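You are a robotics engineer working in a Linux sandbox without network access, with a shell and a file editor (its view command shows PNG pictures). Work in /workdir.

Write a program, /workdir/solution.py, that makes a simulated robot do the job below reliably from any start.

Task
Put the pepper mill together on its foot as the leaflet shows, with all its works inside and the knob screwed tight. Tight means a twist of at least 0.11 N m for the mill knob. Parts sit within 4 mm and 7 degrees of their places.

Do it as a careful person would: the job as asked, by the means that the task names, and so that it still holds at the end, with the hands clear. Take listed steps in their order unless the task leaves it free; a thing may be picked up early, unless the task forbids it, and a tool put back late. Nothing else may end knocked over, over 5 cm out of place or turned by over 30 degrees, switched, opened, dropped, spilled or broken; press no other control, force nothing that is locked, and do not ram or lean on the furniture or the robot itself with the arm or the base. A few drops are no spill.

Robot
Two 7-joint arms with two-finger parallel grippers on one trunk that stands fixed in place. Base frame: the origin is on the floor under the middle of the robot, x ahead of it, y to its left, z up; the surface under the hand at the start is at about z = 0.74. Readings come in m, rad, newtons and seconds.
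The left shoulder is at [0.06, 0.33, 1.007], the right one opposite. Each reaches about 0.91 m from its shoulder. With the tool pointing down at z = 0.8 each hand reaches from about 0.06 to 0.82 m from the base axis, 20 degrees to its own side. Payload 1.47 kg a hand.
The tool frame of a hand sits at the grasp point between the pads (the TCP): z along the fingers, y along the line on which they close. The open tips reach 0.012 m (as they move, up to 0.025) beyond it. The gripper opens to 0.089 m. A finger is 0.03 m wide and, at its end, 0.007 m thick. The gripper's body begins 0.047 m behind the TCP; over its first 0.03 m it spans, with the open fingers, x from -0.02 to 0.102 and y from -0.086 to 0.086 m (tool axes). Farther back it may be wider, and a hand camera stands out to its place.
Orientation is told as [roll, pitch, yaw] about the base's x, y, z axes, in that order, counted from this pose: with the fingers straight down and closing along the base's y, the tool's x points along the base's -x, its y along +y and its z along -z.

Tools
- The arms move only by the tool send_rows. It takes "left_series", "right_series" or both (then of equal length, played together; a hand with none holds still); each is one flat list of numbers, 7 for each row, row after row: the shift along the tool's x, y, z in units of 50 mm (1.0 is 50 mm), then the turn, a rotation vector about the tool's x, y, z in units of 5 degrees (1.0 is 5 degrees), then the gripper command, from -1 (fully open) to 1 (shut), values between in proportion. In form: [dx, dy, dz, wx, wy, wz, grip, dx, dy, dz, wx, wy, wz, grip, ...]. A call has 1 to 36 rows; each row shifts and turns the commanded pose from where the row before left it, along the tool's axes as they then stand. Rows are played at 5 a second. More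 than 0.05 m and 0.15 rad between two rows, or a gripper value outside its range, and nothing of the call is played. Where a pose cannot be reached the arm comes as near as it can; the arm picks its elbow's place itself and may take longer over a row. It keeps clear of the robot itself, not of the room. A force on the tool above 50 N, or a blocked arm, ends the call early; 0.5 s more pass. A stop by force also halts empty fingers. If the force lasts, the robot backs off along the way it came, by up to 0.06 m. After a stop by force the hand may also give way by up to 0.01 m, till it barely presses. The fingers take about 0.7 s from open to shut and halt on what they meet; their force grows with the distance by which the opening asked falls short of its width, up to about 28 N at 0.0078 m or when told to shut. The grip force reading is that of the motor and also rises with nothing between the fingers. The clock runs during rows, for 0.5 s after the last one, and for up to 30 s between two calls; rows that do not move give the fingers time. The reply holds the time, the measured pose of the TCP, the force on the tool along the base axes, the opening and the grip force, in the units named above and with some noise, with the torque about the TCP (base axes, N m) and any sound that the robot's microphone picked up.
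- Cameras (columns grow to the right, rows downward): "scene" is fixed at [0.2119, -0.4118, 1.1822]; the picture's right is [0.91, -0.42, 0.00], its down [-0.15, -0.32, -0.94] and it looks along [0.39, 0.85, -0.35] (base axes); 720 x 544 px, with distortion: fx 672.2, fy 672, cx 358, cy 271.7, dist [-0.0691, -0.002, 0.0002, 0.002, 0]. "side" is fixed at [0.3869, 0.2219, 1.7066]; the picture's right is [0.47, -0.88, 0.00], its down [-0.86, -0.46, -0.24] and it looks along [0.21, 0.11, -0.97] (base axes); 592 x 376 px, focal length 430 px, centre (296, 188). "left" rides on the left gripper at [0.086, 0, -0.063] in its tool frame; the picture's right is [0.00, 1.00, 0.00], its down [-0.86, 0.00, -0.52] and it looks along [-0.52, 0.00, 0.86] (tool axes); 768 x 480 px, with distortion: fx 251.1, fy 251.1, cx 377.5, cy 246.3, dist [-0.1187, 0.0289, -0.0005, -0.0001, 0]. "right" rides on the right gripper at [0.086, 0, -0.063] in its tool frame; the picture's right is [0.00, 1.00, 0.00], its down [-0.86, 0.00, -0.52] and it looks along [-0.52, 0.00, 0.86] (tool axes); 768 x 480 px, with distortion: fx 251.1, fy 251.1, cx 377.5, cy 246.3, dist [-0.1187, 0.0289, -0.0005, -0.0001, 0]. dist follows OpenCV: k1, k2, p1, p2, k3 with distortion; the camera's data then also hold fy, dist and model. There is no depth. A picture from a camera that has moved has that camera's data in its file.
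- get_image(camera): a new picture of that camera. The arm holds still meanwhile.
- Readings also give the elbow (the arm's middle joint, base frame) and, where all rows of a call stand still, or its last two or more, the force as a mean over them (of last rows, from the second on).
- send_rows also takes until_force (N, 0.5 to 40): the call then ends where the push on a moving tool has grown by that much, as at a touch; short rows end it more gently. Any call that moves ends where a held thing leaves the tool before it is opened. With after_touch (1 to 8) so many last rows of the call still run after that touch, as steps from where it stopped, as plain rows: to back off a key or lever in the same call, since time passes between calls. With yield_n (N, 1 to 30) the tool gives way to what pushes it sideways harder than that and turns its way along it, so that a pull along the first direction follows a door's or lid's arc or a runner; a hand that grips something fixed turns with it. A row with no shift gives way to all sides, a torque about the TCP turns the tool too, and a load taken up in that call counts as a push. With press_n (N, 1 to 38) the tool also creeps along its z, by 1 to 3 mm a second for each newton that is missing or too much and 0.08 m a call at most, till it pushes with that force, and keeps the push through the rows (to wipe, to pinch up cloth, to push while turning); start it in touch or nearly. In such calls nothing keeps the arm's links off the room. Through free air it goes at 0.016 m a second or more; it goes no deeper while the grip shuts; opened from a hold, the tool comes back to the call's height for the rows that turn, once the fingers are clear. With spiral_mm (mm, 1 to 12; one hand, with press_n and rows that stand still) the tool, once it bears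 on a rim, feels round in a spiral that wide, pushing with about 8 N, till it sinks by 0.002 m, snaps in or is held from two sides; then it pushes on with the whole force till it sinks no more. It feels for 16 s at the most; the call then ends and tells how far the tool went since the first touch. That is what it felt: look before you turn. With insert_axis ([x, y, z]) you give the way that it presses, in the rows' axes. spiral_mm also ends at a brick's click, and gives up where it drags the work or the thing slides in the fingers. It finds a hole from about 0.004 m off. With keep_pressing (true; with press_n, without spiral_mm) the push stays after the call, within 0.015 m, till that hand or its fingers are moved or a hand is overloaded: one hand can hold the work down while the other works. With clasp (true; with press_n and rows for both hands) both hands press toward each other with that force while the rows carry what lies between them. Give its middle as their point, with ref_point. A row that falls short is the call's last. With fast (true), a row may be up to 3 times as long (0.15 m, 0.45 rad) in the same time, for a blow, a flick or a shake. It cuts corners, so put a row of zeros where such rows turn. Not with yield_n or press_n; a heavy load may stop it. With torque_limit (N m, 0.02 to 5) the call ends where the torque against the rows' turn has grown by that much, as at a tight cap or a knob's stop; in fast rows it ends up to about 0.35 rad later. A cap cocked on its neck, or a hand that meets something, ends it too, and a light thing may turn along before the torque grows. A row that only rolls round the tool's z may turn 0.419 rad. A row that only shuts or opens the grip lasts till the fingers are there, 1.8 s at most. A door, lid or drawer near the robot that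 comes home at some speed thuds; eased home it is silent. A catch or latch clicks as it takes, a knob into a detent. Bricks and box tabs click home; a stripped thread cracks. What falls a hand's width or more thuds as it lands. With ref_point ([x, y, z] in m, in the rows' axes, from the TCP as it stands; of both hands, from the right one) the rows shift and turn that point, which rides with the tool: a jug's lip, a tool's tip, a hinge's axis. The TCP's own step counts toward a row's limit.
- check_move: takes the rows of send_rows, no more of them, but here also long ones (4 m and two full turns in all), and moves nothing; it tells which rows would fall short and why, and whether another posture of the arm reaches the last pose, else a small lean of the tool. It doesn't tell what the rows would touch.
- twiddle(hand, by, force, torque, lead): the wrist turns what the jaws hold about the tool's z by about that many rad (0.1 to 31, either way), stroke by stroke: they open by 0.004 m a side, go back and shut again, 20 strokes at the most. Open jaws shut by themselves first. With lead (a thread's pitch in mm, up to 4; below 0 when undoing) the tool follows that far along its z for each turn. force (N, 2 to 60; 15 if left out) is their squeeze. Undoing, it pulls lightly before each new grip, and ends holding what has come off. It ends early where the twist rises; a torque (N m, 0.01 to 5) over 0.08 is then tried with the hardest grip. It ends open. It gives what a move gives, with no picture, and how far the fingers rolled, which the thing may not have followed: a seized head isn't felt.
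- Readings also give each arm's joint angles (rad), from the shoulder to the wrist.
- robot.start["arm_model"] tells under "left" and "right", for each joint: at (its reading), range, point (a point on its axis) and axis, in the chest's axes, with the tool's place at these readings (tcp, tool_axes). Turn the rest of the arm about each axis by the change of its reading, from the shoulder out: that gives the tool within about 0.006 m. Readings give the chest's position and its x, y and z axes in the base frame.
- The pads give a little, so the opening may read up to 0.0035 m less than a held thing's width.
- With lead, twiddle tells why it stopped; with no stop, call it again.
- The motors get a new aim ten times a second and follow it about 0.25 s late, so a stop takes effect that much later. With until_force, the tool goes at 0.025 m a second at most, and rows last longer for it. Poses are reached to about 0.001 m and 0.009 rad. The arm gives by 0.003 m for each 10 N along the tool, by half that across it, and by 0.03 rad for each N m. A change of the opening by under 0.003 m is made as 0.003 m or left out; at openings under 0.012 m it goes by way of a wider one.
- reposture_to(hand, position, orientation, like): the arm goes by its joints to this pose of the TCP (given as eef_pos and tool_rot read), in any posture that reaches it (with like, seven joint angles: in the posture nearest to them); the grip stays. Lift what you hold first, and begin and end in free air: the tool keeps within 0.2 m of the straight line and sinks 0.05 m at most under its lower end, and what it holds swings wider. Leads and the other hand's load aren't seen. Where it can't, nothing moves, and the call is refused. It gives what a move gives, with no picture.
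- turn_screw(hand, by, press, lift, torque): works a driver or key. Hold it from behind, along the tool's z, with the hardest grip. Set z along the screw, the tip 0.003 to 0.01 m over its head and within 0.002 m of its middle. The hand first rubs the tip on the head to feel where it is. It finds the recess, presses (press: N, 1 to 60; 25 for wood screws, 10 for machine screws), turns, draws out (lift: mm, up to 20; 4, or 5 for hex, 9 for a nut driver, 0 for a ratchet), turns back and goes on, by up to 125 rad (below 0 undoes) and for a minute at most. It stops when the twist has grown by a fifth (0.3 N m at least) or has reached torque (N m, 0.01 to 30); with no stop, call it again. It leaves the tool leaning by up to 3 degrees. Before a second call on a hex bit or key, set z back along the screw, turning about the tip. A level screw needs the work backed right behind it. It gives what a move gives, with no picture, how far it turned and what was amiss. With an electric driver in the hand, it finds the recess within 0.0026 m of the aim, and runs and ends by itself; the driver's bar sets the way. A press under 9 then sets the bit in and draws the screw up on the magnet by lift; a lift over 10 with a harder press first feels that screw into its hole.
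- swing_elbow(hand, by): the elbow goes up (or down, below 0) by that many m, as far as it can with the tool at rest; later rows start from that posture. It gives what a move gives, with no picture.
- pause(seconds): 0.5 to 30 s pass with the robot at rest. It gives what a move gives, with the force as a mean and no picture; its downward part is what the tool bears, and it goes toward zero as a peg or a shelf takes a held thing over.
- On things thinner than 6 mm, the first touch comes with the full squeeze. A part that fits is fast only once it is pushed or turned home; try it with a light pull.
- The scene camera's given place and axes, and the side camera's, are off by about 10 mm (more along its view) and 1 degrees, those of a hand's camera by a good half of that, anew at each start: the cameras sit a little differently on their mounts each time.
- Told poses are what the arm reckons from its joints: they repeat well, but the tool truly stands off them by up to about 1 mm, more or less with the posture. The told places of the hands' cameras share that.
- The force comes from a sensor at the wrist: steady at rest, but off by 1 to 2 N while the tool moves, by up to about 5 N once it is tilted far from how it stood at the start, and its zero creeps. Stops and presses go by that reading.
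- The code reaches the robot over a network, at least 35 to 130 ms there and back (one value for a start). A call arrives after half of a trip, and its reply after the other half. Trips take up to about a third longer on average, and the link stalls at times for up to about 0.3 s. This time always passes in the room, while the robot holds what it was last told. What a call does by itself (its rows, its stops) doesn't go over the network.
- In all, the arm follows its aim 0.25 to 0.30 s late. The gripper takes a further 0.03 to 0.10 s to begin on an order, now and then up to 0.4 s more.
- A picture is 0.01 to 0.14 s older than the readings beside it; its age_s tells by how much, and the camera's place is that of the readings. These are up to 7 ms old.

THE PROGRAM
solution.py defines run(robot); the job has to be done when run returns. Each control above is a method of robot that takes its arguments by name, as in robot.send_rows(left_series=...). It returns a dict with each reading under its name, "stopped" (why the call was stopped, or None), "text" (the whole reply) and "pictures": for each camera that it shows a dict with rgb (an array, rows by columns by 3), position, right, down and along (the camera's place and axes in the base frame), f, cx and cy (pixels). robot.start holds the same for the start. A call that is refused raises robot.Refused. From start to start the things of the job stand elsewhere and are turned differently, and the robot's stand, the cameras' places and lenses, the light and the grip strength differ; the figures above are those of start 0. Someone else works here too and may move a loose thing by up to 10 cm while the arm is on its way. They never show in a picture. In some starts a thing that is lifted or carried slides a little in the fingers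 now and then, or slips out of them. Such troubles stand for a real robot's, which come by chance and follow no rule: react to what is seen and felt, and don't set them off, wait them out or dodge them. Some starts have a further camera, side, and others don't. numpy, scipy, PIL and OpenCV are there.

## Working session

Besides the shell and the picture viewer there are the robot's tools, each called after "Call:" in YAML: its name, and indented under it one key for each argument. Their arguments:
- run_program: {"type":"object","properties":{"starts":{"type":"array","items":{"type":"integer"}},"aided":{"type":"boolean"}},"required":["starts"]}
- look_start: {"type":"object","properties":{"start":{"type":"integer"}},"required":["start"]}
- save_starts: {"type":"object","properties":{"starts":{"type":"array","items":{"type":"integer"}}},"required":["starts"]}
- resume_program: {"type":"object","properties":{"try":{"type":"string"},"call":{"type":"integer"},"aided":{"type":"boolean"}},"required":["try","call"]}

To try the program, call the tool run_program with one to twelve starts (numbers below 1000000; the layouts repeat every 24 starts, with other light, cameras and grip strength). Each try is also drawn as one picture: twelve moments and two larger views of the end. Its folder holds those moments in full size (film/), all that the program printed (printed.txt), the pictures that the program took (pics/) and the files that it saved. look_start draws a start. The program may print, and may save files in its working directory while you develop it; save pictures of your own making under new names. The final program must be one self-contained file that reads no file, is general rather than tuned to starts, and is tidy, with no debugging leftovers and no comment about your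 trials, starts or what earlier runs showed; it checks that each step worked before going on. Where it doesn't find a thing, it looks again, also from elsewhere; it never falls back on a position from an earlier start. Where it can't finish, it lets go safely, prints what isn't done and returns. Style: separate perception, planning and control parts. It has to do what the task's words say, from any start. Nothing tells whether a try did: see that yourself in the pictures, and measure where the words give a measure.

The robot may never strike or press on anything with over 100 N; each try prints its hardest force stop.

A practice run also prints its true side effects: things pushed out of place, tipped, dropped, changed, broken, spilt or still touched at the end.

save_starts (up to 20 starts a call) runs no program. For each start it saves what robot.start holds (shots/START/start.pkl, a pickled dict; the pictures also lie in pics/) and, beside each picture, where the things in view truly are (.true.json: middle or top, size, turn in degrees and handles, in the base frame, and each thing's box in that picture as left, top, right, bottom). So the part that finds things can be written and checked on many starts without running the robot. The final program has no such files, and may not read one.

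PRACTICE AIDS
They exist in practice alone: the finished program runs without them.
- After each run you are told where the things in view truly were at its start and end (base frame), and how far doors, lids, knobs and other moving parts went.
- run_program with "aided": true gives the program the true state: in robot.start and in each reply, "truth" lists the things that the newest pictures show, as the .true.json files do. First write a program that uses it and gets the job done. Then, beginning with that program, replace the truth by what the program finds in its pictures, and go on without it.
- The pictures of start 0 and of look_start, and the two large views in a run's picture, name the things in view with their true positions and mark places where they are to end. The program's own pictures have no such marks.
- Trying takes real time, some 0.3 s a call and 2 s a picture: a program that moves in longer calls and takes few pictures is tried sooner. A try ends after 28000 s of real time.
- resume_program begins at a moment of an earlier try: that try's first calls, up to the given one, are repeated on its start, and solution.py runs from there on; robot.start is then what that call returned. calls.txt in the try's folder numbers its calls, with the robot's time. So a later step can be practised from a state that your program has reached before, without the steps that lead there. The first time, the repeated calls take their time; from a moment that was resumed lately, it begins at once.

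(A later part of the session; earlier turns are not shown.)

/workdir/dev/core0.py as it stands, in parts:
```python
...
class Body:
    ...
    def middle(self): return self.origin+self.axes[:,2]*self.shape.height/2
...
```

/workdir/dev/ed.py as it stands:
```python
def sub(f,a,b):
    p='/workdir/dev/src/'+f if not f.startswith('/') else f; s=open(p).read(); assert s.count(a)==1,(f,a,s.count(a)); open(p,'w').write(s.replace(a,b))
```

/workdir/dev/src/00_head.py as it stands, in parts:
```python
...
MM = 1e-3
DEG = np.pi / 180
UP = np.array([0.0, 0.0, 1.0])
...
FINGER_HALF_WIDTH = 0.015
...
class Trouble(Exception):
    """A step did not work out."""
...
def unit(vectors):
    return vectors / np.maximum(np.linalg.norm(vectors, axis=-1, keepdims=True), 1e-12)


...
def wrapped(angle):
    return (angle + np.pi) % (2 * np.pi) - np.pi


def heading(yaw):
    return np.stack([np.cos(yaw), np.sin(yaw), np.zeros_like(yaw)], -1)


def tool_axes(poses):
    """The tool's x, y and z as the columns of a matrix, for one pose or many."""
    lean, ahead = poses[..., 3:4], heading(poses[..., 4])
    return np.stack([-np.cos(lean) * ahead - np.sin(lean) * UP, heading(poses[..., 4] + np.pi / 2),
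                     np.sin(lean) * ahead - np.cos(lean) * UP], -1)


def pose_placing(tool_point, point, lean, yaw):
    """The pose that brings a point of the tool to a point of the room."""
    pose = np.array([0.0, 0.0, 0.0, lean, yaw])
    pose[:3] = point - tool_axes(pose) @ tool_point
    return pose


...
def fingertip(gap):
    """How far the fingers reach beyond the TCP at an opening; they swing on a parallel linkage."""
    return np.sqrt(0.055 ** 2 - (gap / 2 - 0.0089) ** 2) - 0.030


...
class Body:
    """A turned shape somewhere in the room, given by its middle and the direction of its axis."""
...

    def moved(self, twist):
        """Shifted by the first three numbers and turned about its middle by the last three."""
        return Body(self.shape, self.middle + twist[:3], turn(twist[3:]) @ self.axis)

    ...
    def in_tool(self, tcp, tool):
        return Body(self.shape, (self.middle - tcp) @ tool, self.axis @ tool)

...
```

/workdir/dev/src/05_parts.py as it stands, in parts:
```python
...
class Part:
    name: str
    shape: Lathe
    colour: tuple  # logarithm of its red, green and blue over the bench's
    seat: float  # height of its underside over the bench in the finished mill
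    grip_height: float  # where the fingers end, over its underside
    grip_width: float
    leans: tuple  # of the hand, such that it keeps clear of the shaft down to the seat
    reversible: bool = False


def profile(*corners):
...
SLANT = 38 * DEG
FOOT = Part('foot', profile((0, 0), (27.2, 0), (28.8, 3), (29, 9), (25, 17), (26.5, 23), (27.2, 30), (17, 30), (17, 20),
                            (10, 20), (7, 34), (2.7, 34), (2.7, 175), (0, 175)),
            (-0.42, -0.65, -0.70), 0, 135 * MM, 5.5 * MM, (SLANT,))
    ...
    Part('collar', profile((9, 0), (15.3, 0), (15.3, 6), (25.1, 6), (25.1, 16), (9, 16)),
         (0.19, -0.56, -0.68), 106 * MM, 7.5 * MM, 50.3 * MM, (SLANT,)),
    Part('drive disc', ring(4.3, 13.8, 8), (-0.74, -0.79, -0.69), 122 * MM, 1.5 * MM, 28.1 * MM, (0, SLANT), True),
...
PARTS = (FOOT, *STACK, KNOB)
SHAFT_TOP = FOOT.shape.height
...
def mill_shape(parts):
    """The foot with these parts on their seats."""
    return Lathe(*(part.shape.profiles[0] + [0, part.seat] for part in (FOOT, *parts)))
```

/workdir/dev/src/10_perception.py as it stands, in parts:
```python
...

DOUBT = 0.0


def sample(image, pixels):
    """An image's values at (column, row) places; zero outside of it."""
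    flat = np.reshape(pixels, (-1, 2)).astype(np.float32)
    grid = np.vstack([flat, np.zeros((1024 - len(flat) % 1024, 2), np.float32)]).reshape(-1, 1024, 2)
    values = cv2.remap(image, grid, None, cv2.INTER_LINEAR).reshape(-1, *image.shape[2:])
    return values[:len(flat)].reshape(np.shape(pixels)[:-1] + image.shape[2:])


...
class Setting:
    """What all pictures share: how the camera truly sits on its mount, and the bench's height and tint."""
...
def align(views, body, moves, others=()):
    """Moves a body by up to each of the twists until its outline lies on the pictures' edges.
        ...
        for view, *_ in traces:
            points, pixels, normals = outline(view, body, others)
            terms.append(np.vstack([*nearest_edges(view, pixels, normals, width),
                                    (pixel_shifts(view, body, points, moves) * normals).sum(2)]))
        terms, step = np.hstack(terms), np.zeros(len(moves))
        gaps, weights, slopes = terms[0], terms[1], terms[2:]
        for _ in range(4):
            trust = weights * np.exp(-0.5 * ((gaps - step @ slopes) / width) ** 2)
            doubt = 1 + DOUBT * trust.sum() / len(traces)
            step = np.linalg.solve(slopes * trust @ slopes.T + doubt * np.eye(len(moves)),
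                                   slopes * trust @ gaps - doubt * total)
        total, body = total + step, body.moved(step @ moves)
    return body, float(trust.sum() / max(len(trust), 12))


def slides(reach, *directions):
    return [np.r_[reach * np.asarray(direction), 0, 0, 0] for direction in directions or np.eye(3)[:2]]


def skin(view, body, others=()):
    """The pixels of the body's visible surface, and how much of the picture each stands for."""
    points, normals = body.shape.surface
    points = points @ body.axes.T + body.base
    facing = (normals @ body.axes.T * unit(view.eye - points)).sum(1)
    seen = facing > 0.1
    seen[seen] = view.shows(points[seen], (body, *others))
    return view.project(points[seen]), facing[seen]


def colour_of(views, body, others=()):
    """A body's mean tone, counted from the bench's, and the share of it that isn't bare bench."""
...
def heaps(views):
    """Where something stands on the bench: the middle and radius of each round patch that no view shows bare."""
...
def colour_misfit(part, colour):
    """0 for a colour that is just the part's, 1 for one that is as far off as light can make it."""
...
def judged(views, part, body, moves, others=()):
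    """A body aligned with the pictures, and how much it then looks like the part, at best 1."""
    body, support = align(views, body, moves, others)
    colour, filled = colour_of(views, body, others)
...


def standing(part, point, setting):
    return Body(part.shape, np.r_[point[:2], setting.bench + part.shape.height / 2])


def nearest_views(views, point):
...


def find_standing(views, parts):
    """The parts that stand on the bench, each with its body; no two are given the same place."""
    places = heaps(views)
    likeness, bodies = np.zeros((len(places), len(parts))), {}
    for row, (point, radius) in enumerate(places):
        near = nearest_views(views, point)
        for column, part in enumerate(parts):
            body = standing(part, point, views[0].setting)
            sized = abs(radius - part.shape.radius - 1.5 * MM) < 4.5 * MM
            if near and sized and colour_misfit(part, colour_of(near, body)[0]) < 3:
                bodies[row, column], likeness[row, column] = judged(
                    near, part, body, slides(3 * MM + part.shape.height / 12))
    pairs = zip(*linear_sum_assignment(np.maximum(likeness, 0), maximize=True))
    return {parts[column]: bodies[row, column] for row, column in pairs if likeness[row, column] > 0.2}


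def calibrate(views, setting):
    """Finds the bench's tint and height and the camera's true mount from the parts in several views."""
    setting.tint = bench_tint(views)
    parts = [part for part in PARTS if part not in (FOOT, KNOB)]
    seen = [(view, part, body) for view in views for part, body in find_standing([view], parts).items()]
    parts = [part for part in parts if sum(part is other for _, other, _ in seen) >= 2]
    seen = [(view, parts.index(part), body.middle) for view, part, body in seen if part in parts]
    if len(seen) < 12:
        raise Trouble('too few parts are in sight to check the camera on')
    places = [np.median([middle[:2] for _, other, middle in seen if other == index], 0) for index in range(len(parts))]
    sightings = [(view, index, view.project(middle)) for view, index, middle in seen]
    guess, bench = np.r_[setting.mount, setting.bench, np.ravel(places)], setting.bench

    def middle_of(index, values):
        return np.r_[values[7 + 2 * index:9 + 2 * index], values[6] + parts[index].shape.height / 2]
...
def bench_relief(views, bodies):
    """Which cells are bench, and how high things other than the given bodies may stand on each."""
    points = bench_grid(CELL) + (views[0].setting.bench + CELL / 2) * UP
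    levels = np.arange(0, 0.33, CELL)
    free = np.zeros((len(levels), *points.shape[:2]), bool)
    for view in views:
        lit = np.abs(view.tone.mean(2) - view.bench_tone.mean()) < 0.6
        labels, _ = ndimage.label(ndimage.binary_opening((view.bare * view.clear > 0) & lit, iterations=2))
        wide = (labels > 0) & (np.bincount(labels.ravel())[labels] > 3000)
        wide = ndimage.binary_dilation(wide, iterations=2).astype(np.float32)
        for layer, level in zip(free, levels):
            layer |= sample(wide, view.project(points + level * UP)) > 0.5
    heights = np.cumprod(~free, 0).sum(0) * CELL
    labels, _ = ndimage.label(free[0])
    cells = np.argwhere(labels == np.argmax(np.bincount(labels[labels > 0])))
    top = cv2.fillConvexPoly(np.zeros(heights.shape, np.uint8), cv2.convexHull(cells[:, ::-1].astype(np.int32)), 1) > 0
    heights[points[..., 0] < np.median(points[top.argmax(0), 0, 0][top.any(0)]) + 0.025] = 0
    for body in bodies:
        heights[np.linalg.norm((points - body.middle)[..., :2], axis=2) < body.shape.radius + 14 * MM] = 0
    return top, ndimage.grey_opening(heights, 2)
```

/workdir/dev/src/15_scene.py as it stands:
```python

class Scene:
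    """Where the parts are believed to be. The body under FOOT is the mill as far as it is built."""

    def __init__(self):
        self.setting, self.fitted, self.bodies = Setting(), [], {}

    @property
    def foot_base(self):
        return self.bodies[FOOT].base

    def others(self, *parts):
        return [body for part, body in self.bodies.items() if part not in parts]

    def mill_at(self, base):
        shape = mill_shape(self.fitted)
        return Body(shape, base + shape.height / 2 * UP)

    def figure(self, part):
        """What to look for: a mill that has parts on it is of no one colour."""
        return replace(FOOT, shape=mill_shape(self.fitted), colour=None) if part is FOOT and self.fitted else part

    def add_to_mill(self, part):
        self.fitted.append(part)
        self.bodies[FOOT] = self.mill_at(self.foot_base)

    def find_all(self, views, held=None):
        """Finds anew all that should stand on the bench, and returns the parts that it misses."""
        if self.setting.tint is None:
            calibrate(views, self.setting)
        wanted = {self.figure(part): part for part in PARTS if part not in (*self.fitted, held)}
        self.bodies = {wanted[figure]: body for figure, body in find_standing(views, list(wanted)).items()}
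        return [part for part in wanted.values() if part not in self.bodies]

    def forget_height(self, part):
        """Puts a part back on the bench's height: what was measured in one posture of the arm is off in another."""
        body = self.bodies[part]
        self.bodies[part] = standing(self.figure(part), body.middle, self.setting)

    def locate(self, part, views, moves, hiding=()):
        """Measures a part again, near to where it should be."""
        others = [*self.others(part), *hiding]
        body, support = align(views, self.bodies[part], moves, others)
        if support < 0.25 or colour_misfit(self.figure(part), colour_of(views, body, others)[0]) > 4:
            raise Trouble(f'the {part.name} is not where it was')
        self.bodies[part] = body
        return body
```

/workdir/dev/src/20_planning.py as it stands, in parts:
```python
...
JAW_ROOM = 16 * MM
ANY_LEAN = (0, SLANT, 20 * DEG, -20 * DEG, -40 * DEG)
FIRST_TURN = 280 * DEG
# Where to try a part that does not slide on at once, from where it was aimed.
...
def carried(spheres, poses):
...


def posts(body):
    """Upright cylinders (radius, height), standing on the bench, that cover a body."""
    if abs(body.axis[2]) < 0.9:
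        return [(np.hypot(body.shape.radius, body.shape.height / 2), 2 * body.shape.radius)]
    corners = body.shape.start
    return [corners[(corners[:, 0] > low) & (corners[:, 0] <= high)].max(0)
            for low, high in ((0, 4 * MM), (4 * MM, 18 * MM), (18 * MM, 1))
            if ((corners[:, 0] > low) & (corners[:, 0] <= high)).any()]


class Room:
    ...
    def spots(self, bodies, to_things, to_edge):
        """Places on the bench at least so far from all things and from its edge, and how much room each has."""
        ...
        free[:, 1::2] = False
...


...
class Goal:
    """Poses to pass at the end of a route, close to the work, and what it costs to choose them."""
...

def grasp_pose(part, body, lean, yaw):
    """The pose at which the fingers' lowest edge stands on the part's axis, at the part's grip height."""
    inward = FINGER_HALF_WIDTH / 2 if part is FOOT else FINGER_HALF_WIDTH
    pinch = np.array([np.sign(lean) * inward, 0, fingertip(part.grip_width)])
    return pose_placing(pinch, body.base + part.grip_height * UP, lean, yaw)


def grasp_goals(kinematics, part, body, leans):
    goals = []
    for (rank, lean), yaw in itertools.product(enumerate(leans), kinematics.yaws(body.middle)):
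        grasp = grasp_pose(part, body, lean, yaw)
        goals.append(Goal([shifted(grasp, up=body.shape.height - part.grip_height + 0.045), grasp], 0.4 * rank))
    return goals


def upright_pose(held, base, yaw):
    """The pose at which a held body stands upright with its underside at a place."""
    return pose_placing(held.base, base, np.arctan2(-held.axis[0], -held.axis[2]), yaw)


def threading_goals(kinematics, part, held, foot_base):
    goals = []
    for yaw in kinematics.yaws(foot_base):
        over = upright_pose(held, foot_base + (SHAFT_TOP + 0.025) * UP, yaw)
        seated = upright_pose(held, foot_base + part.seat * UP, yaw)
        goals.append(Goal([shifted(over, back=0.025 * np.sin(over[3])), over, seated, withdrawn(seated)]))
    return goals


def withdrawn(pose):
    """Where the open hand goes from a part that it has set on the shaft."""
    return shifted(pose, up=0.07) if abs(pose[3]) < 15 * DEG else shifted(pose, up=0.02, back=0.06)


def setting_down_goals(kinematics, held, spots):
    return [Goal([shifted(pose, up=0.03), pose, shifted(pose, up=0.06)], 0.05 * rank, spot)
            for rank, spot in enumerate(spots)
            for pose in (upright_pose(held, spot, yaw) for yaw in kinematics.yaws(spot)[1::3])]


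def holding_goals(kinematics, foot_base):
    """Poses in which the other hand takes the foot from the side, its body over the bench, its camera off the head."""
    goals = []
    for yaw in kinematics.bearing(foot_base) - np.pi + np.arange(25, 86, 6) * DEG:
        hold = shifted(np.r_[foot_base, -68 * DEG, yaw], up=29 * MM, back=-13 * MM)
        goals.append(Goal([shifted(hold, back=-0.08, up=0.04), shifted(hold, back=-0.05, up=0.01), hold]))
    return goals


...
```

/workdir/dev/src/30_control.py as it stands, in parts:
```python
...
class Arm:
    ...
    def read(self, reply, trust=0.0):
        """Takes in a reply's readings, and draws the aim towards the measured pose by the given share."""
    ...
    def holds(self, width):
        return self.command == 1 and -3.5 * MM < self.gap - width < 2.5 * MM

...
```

```bash
cd /workdir; python3 - <<'E'
import sys; sys.path.insert(0,'dev')
from ed import sub
# ---- geometry
sub('00_head.py','''    def moved(self, twist):''','''    @property
    def tilt(self):
        return np.arccos(np.clip(self.axis[2], -1, 1))

    @property
    def upright(self):
        return self.tilt < 15 * DEG

    @property
    def lying(self):
        return 15 * DEG <= self.tilt < 165 * DEG

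    @property
    def lowest(self):
        return self.base[2] + (self.shape.start @ [-np.sin(self.tilt), self.axis[2]]).min()

    @property
    def spread(self):
        """How far it reaches out from its middle, seen from above."""
        return np.hypot(self.shape.radius, self.lying * self.shape.height / 2)

    def shifted(self, shift):
        return Body(self.shape, self.middle + shift, self.axis)

    def moved(self, twist):''')
sub('05_parts.py','''    reversible: bool = False
''','''    reversible: bool = False
    ledge: float = 8 * MM  # the least height over its seat at which it can catch
''')
sub('05_parts.py','''50.3 * MM, (SLANT,)),''','''50.3 * MM, (SLANT,), ledge=6 * MM),''')
# ---- perception
sub('10_perception.py','DOUBT = 0.0\n\n\n','')
sub('10_perception.py','DOUBT * trust.sum()','0.3 * trust.sum()')
sub('10_perception.py','''def skin(''','''def swings(angle, *axes):
    return [np.r_[0, 0, 0, angle * axis] for axis in axes]


def skin(''')
sub('10_perception.py','''def standing(part, point, setting):
    return Body(part.shape, np.r_[point[:2], setting.bench + part.shape.height / 2])
''','''def resting(shape, point, bench, axis=UP):
    """A body that rests on the bench, over or under a point."""
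    body = Body(shape, point, axis)
    return body.shifted((bench - body.lowest) * UP)
''')
s=open('dev/src/10_perception.py').read()
a=s.index('def find_standing('); b=s.index('def calibrate(')
s=s[:a]+'''def find_standing(views, parts, places):
    """For each part that stands on one of the heaps: its body and its likeness. No two get the same heap."""
    likeness, bodies = np.zeros((len(places), len(parts))), {}
    for row, (point, radius) in enumerate(places):
        near = nearest_views(views, point)
        for column, part in enumerate(parts):
            body = resting(part.shape, point, views[0].setting.bench)
            sized = abs(radius - part.shape.radius - 1.5 * MM) < 4.5 * MM
            if near and sized and colour_misfit(part, colour_of(near, body)[0]) < 3:
                bodies[row, column], likeness[row, column] = judged(
                    near, part, body, slides(3 * MM + part.shape.height / 12))
    pairs = zip(*linear_sum_assignment(np.maximum(likeness, 0), maximize=True))
    return {parts[column]: (bodies[row, column], likeness[row, column])
            for row, column in pairs if likeness[row, column] > LEAST_LIKENESS}


def find_fallen(views, part, point, others):
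    """Bodies near a point, upside down or on their sides, each with its likeness to the part."""
    near, bench, shape = nearest_views(views, point), views[0].setting.bench, part.shape
    reach = 4 * MM + 0.2 * max(shape.radius, shape.height)
    axes = [*heading(np.arange(0, 180 if part.reversible else 360, 15) * DEG), *[-UP] * (not part.reversible)]
    guesses = [resting(shape, point, bench, axis) for axis in axes]
    if not near or colour_misfit(part, colour_of(near, guesses[0], others)[0]) > 4:
        return []
    rough = [judged(near, part, guess, slides(reach), others) for guess in guesses]
    found = []
    for body, likeness in sorted(rough, key=lambda pair: -pair[1])[:5]:
        for angle in (20 * DEG, 8 * DEG) * body.lying:
            moves = slides(2 * MM) + swings(8 * DEG, UP) + swings(angle, unit(np.cross(UP, body.axis)))
            body, likeness = judged(near, part, body, moves, others)
            body = resting(shape, body.middle, bench, body.axis)
        found.append((body, likeness))
    return found


'''+s[b:]
s=s.replace('''    seen = [(view, part, body) for view in views for part, body in find_standing([view], parts).items()]
''','''    seen = [(view, part, body) for view in views
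            for part, (body, _) in find_standing([view], parts, heaps([view])).items()]
''').replace('< body.shape.radius + 14 * MM] = 0','< body.spread + 14 * MM] = 0').replace('''def sample(image''','''LEAST_LIKENESS, CLEAR_LIKENESS = 0.2, 0.45


def sample(image''')
open('dev/src/10_perception.py','w').write(s)
open('dev/src/15_scene.py','w').write('''

class Scene:
    """Where the parts are believed to be. The body under FOOT is the mill as far as it is built."""

    def __init__(self):
        self.setting, self.fitted, self.bodies = Setting(), [], {}

    @property
    def foot_base(self):
        return self.bodies[FOOT].base

    def others(self, *parts):
        return [body for part, body in self.bodies.items() if part not in parts]

    def figure(self, part):
        """What to look for: a mill that has parts on it is of no one colour."""
        return replace(FOOT, shape=mill_shape(self.fitted), colour=None) if part is FOOT and self.fitted else part

    def add_to_mill(self, part):
        self.fitted.append(part)
        self.bodies.pop(part, None)
        shape = mill_shape(self.fitted)
        self.bodies[FOOT] = Body(shape, self.foot_base + shape.height / 2 * UP)

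    def on_shaft(self, part):
        return part is not FOOT and np.hypot(*(self.bodies[part].middle - self.foot_base)[:2]) < FOOT.shape.radius

    def find_all(self, views, held=None, suspect=None):
        """Finds anew all loose parts and the mill, and returns those that it misses.

        The suspect, and any part that does not clearly stand, is also looked for as if it had fallen.
        """
        if self.setting.tint is None:
            calibrate(views, self.setting)
        wanted = {self.figure(part): part for part in PARTS if part not in (*self.fitted, held)}
        places = heaps(views)
        found = {wanted[figure]: pair for figure, pair in find_standing(views, list(wanted), places).items()}
        doubted = [part for part in wanted.values()
                   if part is suspect or part not in found or found[part][1] < CLEAR_LIKENESS]
        for part in doubted:
            others = [body for other, (body, _) in found.items() if other not in doubted]
            choices = [found[part]] if part in found else []
            for point, _ in places:
                if all(np.hypot(*(point - body.middle)[:2]) > body.shape.radius for body in others):
                    choices += [(body, likeness - 0.03) for body, likeness in find_fallen(views, part, point, others)]
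            if part is suspect and part is not FOOT and FOOT in found:
                body, likeness = self.find_on_shaft(nearest_views(views, found[FOOT][0].middle), part, found[FOOT][0])
                choices.append((body, likeness - 0.1))
            best = max(choices, key=lambda pair: pair[1], default=(None, 0))
            if best[1] > LEAST_LIKENESS:
                found[part] = best
        self.bodies = {part: body for part, (body, _) in found.items()}
        return [part for part in wanted.values() if part not in self.bodies]

    def find_on_shaft(self, views, part, mill):
        """A part's body on the mill's shaft, on its seat or anywhere over it, and its likeness."""
        guesses = [Body(part.shape, mill.base + (height + part.shape.height / 2) * UP)
                   for height in np.arange(part.seat, min(part.seat + 0.032, SHAFT_TOP + 2 * MM), 4 * MM)]
        return max((judged(views, part, guess, slides(2 * MM, *np.eye(3)), [mill]) for guess in guesses),
                   key=lambda pair: pair[1])

    def locate(self, part, view, hiding=()):
        """Measures a part again, near to where it should be.

        Its height is measured too, because the arm tells its own a little differently in each posture.
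        """
        others, body = [*self.others(part), *hiding], self.bodies[part]
        moves = slides(4 * MM) + slides(2 * MM, UP) + swings(10 * DEG, UP) * body.lying
        if not self.on_shaft(part):
            body, _ = align([view], resting(body.shape, body.middle, self.setting.bench, body.axis), slides(12 * MM), others)
        body, support = align([view], body, moves, others)
        if support < 0.31 or colour_misfit(self.figure(part), colour_of([view], body, others)[0]) > 5:
            raise Trouble(f'the {part.name} is not where it was')
        self.bodies[part] = body
        return body

    def locate_held(self, view, load):
        """A held body in the tool's frame, corrected if it has slid down between the fingers."""
        body = load.carried(view.tcp, view.tool)
        (kept, likeness), (slid, better) = (align([view], body, slides(reach, UP), self.others()) for reach in (MM, 8 * MM))
        return (slid if better > likeness + 0.05 else kept).in_tool(view.tcp, view.tool)
''')
sub('00_head.py','return 15 * DEG <= self.tilt < 165 * DEG','return bool(15 * DEG <= self.tilt < 165 * DEG)')
# ---- planning
sub('20_planning.py','''    if abs(body.axis[2]) < 0.9:
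        return [(np.hypot(body.shape.radius, body.shape.height / 2), 2 * body.shape.radius)]
''','''    if not body.upright:
        return [(body.spread, 2 * (body.middle[2] - body.lowest))]
''')
s=open('dev/src/20_planning.py').read()
a=s.index('def grasp_pose('); b=s.index('def threading_goals(')
s=s[:a]+'''def grasp_pose(part, body, lean, yaw):
    """The pose at which the fingers' lowest edge stands on the part's axis, or just under it if the part lies."""
    inward = FINGER_HALF_WIDTH / 2 if part is FOOT else FINGER_HALF_WIDTH
    point = body.base + part.grip_height * body.axis
    if not body.upright:
        point = body.base + 0.6 * part.shape.height * body.axis
        point[2] = max(point[2] - 8 * MM, body.lowest + 1.5 * MM)
    if body.lying:
        yaw += wrapped(2 * (np.arctan2(body.axis[1], body.axis[0]) - yaw)) / 2
    return pose_placing(np.array([np.sign(lean) * inward, 0, fingertip(part.grip_width)]), point, lean, yaw)


def grasp_goal(part, body, lean, yaw, cost):
    grasp = grasp_pose(part, body, lean, yaw)
    top = 2 * body.middle[2] - body.lowest
    return Goal([shifted(grasp, up=top + 0.045 - max(body.base[2] + part.grip_height * body.upright, body.lowest)), grasp],
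                cost, body)


def grasp_goals(kinematics, part, body, leans):
    """Grasps of an upright part, the first leans preferred."""
    return [grasp_goal(part, body, lean, yaw, 0.4 * rank)
            for (rank, lean), yaw in itertools.product(enumerate(leans), kinematics.yaws(body.middle))]


def righting_goals(kinematics, part, body):
    """Grasps of a fallen part, the better the more of its tilt the hand can then take out by leaning."""
    goals, yaws = [], kinematics.yaws(body.middle)
    if body.lying:
        yaws = yaws[0] - (yaws[0] - np.arctan2(body.axis[1], body.axis[0]) + np.array([0, np.pi])) % (2 * np.pi)
    for sign, lean, yaw in itertools.product((1, -1) if part.reversible else (1,), RIGHTING_LEANS, yaws):
        either = Body(body.shape, body.middle, sign * body.axis)
        needed = upright_lean(either.in_tool(np.zeros(3), tool_axes(grasp_pose(part, either, lean, yaw))))
        left = abs(needed - np.clip(needed, min(RIGHTING_LEANS), max(RIGHTING_LEANS)))
        goals.append(grasp_goal(part, either, lean, yaw, left / (8 * DEG)))
    return goals


def upright_lean(held):
    return np.arctan2(-held.axis[0], -held.axis[2])


def upright_pose(held, base, yaw):
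    """The pose at which a held body stands upright with its underside at a place."""
    return pose_placing(held.base, base, upright_lean(held), yaw)


'''+s[b:]
a=s.index('def setting_down_goals('); b=s.index('def holding_goals(')
s=s[:a]+'''def setting_down_goals(kinematics, held, gap, spots):
    """Poses at which a held body, as upright as may be, or else the fingers touch the bench at one of the spots."""
    goals, needed = [], upright_lean(held)
    corners = np.array([(x, 0, fingertip(gap + JAW_ROOM) + MM) for x in (-FINGER_HALF_WIDTH, FINGER_HALF_WIDTH)])
    leans = {float(np.clip(needed, low * DEG, high * DEG)) for low, high in ((-62, 46), (-52, 39))}
    for (rank, spot), lean in itertools.product(enumerate(spots), leans):
        for yaw in kinematics.yaws(spot)[1::3]:
            pose = pose_placing(held.middle, spot, lean, yaw)
            axes = tool_axes(pose)
            lowest = min(held.carried(pose[:3], axes).lowest, pose[2] + (corners @ axes[2]).min())
            pose = shifted(pose, up=spot[2] - lowest)
            goals.append(Goal([shifted(pose, up=0.03), pose, shifted(pose, up=0.06)],
                              0.05 * rank + abs(needed - lean) / (8 * DEG), spot))
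    return goals


'''+s[b:]
s=s.replace("FIRST_TURN = 280","RIGHTING_LEANS = np.array([-62, -50, -35, -20, 0, 15, 28, 40]) * DEG\nFIRST_TURN = 280")
open('dev/src/20_planning.py','w').write(s)
sub('30_control.py','return self.command == 1 and -3.5 * MM < self.gap - width < 2.5 * MM','return self.command == 1 and 0.8 * width - MM < self.gap < width + 3 * MM')
E
```

```text
(no output)
```

```bash
cd /workdir; cat dev/build.sh; wc -l dev/src/*; cat dev/src/00_head.py dev/src/05_parts.py
```

```text
cd /workdir; cat dev/src/*.py > solution.py; [ "$1" = final ] || cat dev/rec.py >> solution.py; python3 -c "import solution"
  196 dev/src/00_head.py
   58 dev/src/05_parts.py
  362 dev/src/10_perception.py
   82 dev/src/15_scene.py
  383 dev/src/20_planning.py
  117 dev/src/30_control.py
  250 dev/src/40_job.py
 1448 total
"""Puts a pepper mill together on its foot and screws the knob tight.

The left hand looks, fetches the parts and threads them on the shaft. The right hand holds the foot
while the knob is turned. Lengths are in metres and angles in radians, in the base frame.

A pose is (x, y, z, lean, yaw) of a TCP whose jaws close level. With a lean of 0 the fingers point
down; above 0 they point along the yaw with the camera underneath, below 0 against it with the
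camera on top. The yaw is never wrapped, because the wrist cannot turn for ever.
"""
import itertools
from dataclasses import dataclass, replace
from functools import cached_property

import cv2
import numpy as np
from scipy import ndimage
from scipy.optimize import least_squares, linear_sum_assignment
from scipy.spatial.transform import Rotation

MM = 1e-3
DEG = np.pi / 180
UP = np.array([0.0, 0.0, 1.0])
TOOL_DOWN = np.diag([-1.0, 1.0, -1.0])
WIDEST_GAP = 0.0888
FINGER_HALF_WIDTH = 0.015
CAMERA_PLACE = np.array([0.0862, 0.0, -0.0632])
BENCH_SPAN = ((0.35, 1.05), (-0.4, 0.9))
CELL = 6 * MM


class Trouble(Exception):
    """A step did not work out."""


# ======================================================================================
# Geometry
# ======================================================================================

def unit(vectors):
    return vectors / np.maximum(np.linalg.norm(vectors, axis=-1, keepdims=True), 1e-12)


def turn(rotation_vector):
    return Rotation.from_rotvec(rotation_vector).as_matrix()


def wrapped(angle):
    return (angle + np.pi) % (2 * np.pi) - np.pi


def heading(yaw):
    return np.stack([np.cos(yaw), np.sin(yaw), np.zeros_like(yaw)], -1)


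def tool_axes(poses):
    """The tool's x, y and z as the columns of a matrix, for one pose or many."""
    lean, ahead = poses[..., 3:4], heading(poses[..., 4])
    return np.stack([-np.cos(lean) * ahead - np.sin(lean) * UP, heading(poses[..., 4] + np.pi / 2),
                     np.sin(lean) * ahead - np.cos(lean) * UP], -1)


def pose_placing(tool_point, point, lean, yaw):
    """The pose that brings a point of the tool to a point of the room."""
    pose = np.array([0.0, 0.0, 0.0, lean, yaw])
    pose[:3] = point - tool_axes(pose) @ tool_point
    return pose


def shifted(pose, shift=(0.0, 0.0, 0.0), up=0.0, back=0.0):
    """A pose moved without turning; back is level and towards the camera's side of the hand."""
    return pose + np.r_[np.asarray(shift) + up * UP - back * heading(pose[4]), 0.0, 0.0]


def fingertip(gap):
    """How far the fingers reach beyond the TCP at an opening; they swing on a parallel linkage."""
    return np.sqrt(0.055 ** 2 - (gap / 2 - 0.0089) ** 2) - 0.030


class Lathe:
    """A turned shape: closed (radius, height) profiles, each listed counter-clockwise."""

    def __init__(self, *profiles):
        self.profiles = [np.asarray(profile, float) for profile in profiles]
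        self.start = np.vstack(self.profiles)
        self.end = np.vstack([np.roll(profile, -1, 0) for profile in self.profiles])
        before = np.vstack([np.roll(profile, 1, 0) for profile in self.profiles])
        self.normal = unit((self.end - self.start)[:, ::-1] * [1, -1])
        self.normal_before = unit((self.start - before)[:, ::-1] * [1, -1])
        self.radius, self.height = self.start.max(0)

    @cached_property
    def surface(self):
        """Points spread evenly over the surface, and their normals."""
        index = np.arange(600)
        area = np.linalg.norm(self.end - self.start, axis=1) * (self.start + self.end)[:, 0]
        segment = np.searchsorted(np.cumsum(area) / area.sum(), (index + 0.5) / len(index))
        share, outward = (0.15 + 0.7 * (index * 0.7549 % 1))[:, None], heading(index * 2.39996)
        place = self.start[segment] * (1 - share) + self.end[segment] * share
        return [pair[:, :1] * outward + pair[:, 1:] * UP for pair in (place, self.normal[segment])]

    def contour(self, eye, spacing):
        """Points and tangents of the outlines and creases that face an eye, in the shape's frame."""
        far, bearing = np.hypot(*eye[:2]), np.arctan2(eye[1], eye[0])
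        points, tangents = [np.zeros((0, 3))], [np.zeros((0, 3))]
        for start, end, normal, before in zip(self.start, self.end, self.normal, self.normal_before):
            if start[0] > 0:
                count = int(np.clip(2 * np.pi * start[0] / spacing, 16, 96))
                angles = (np.arange(count) + 0.5) * 2 * np.pi / count
                sight = np.stack([far * np.cos(angles) - start[0], np.full(count, eye[2] - start[1])], 1)
                front, front_before = sight @ normal > 0, sight @ before > 0
                angles = angles[(front != front_before) | (front & (normal @ before < 0.5))] + bearing
                points.append(start[0] * heading(angles) + start[1] * UP)
                tangents.append(heading(angles + np.pi / 2))
            grazing = normal @ start - normal[1] * eye[2]
            if start[0] + end[0] > 0 and abs(grazing) < abs(normal[0]) * far:
                count = max(1, round(np.linalg.norm(end - start) / spacing))
                line = start + (end - start) * ((np.arange(count) + 0.5) / count)[:, None]
                for angle in bearing + np.array([-1, 1]) * np.arccos(grazing / (normal[0] * far)):
                    plane = np.array([heading(angle), UP])
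                    points.append(line @ plane)
                    tangents.append(np.tile(unit(end - start) @ plane, (count, 1)))
        return np.vstack(points), np.vstack(tangents)

    def hits(self, points, ways, skip):
        """How far each ray goes, beyond skip, until it meets the shape; inf for a miss."""
        (outward, upward), level = self.normal.T, (self.normal * self.start).sum(1)
        (x, y, z), (dx, dy, dz) = points.T[:, :, None], ways.T[:, :, None]
        rest, fall, span = level - upward * z, -upward * dz, self.end - self.start
        a = outward ** 2 * (dx * dx + dy * dy) - fall ** 2
        b = outward ** 2 * (x * dx + y * dy) - rest * fall
        c = outward ** 2 * (x * x + y * y) - rest ** 2
        nearest = np.full(a.shape, np.inf)
        with np.errstate(all='ignore'):
            root = np.where(outward == 0, 0, np.sqrt(b * b - a * c))
            for length in ((-b - root) / a, (-b + root) / a):
                radius = np.hypot(x + length * dx, y + length * dy) - self.start[:, 0]
                height = z + length * dz - self.start[:, 1]
                share = (radius * span[:, 0] + height * span[:, 1]) / (span ** 2).sum(1)
                met = (np.abs(share - 0.5) <= 0.5) & (np.abs(radius * outward + height * upward) < 1e-6)
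                nearest = np.where(met & (length > skip) & (length < nearest), length, nearest)
        return nearest.min(1)


class Body:
    """A turned shape somewhere in the room, given by its middle and the direction of its axis."""

    def __init__(self, shape, middle, axis=UP):
        self.shape, self.middle, self.axis = shape, np.array(middle, float), unit(np.array(axis, float))
        self.base = self.middle - self.axis * shape.height / 2
        across = unit(np.cross(np.eye(3)[np.argmin(np.abs(self.axis))], self.axis))
        self.axes = np.stack([across, np.cross(self.axis, across), self.axis], 1)

    @property
    def tilt(self):
        return np.arccos(np.clip(self.axis[2], -1, 1))

    @property
    def upright(self):
        return self.tilt < 15 * DEG

    @property
    def lying(self):
        return bool(15 * DEG <= self.tilt < 165 * DEG)

    @property
    def lowest(self):
        return self.base[2] + (self.shape.start @ [-np.sin(self.tilt), self.axis[2]]).min()

    @property
    def spread(self):
        """How far it reaches out from its middle, seen from above."""
        return np.hypot(self.shape.radius, self.lying * self.shape.height / 2)

    def shifted(self, shift):
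        return Body(self.shape, self.middle + shift, self.axis)

    def moved(self, twist):
        """Shifted by the first three numbers and turned about its middle by the last three."""
        return Body(self.shape, self.middle + twist[:3], turn(twist[3:]) @ self.axis)

    def carried(self, tcp, tool):
        """In the room, for a body given in the tool's frame."""
        return Body(self.shape, tcp + tool @ self.middle, tool @ self.axis)

    def in_tool(self, tcp, tool):
        return Body(self.shape, (self.middle - tcp) @ tool, self.axis @ tool)

    def hides(self, points, eye):
        sight = eye - points
        length, ways = np.linalg.norm(sight, axis=1), unit(sight)
        hidden = (np.linalg.norm(np.cross(self.middle - points, ways), axis=1)
                  < np.hypot(self.shape.radius, self.shape.height / 2))
        hidden[hidden] = self.shape.hits((points[hidden] - self.base) @ self.axes, ways[hidden] @ self.axes,
                                         skip=1.5 * MM) < length[hidden]
        return hidden


# ======================================================================================
# The mill's parts
# ======================================================================================

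@dataclass(frozen=True, eq=False)
class Part:
    name: str
    shape: Lathe
    colour: tuple  # logarithm of its red, green and blue over the bench's
    seat: float  # height of its underside over the bench in the finished mill
    grip_height: float  # where the fingers end, over its underside
    grip_width: float
    leans: tuple  # of the hand, such that it keeps clear of the shaft down to the seat
    reversible: bool = False
    ledge: float = 8 * MM  # the least height over its seat at which it can catch


def profile(*corners):
    return Lathe(np.array(corners) * MM)


def ring(bore, outside, height):
    return profile((bore, 0), (outside, 0), (outside, height), (bore, height))


SLANT = 38 * DEG
FOOT = Part('foot', profile((0, 0), (27.2, 0), (28.8, 3), (29, 9), (25, 17), (26.5, 23), (27.2, 30), (17, 30), (17, 20),
                            (10, 20), (7, 34), (2.7, 34), (2.7, 175), (0, 175)),
            (-0.42, -0.65, -0.70), 0, 135 * MM, 5.5 * MM, (SLANT,))
STACK = (
    Part('ring burr', ring(11.7, 15.7, 18), (-0.50, -0.52, -0.48), 20 * MM, 11 * MM, 31.8 * MM, (SLANT,), True),
    Part('spring', ring(4.2, 6.2, 16), (-0.06, -0.11, -0.04), 34 * MM, 6 * MM, 13.7 * MM, (SLANT,), True),
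    Part('shaft guide', ring(3.3, 15.3, 9), (0.58, 0.50, 0.54), 50 * MM, 1.5 * MM, 30.7 * MM, (SLANT,), True),
    Part('maple band', ring(16.5, 28.1, 12), (0.45, 0.29, 0.16), 30 * MM, 2 * MM, 56.2 * MM, (SLANT,), True),
    Part('barrel', profile((16.3, 0), (26.9, 0), (27.5, 4), (25.4, 10.6), (21.7, 22.6), (20.2, 36), (20.6, 50),
                           (23.5, 63.6), (23.9, 70), (16.3, 70)),
         (-0.14, -0.55, -0.78), 42 * MM, 45 * MM, 47.4 * MM, (SLANT,)),
    Part('collar', profile((9, 0), (15.3, 0), (15.3, 6), (25.1, 6), (25.1, 16), (9, 16)),
         (0.19, -0.56, -0.68), 106 * MM, 7.5 * MM, 50.3 * MM, (SLANT,), ledge=6 * MM),
    Part('drive disc', ring(4.3, 13.8, 8), (-0.74, -0.79, -0.69), 122 * MM, 1.5 * MM, 28.1 * MM, (0, SLANT), True),
    Part('head', profile((15, 0), (21.5, 0), (27, 8), (28.2, 18), (25.8, 27.5), (21.4, 33.2), (12, 38), (3.5, 38),
                         (3.5, 9), (15, 9)),
         (-0.28, -0.57, -0.68), 122 * MM, 6 * MM, 56.2 * MM, (0, SLANT)),
    Part('brass spacer', ring(3.3, 9.8, 8), (0.22, 0.02, -0.45), 160 * MM, 1.5 * MM, 20 * MM, (0, SLANT), True),
)
KNOB = Part('knob', profile((0, 0), (9.4, 0), (10.8, 3), (10.5, 15.7), (8.3, 19.5), (0, 19.5)),
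            (0.04, 0.01, 0.04), 168 * MM, 4 * MM, 21.8 * MM, (0,))
PARTS = (FOOT, *STACK, KNOB)
SHAFT_TOP = FOOT.shape.height
THREAD_PITCH = 1 * MM
LEAST_TWIST, AIMED_TWIST = 0.11, 0.15


def mill_shape(parts):
    """The foot with these parts on their seats."""
    return Lathe(*(part.shape.profiles[0] + [0, part.seat] for part in (FOOT, *parts)))
```

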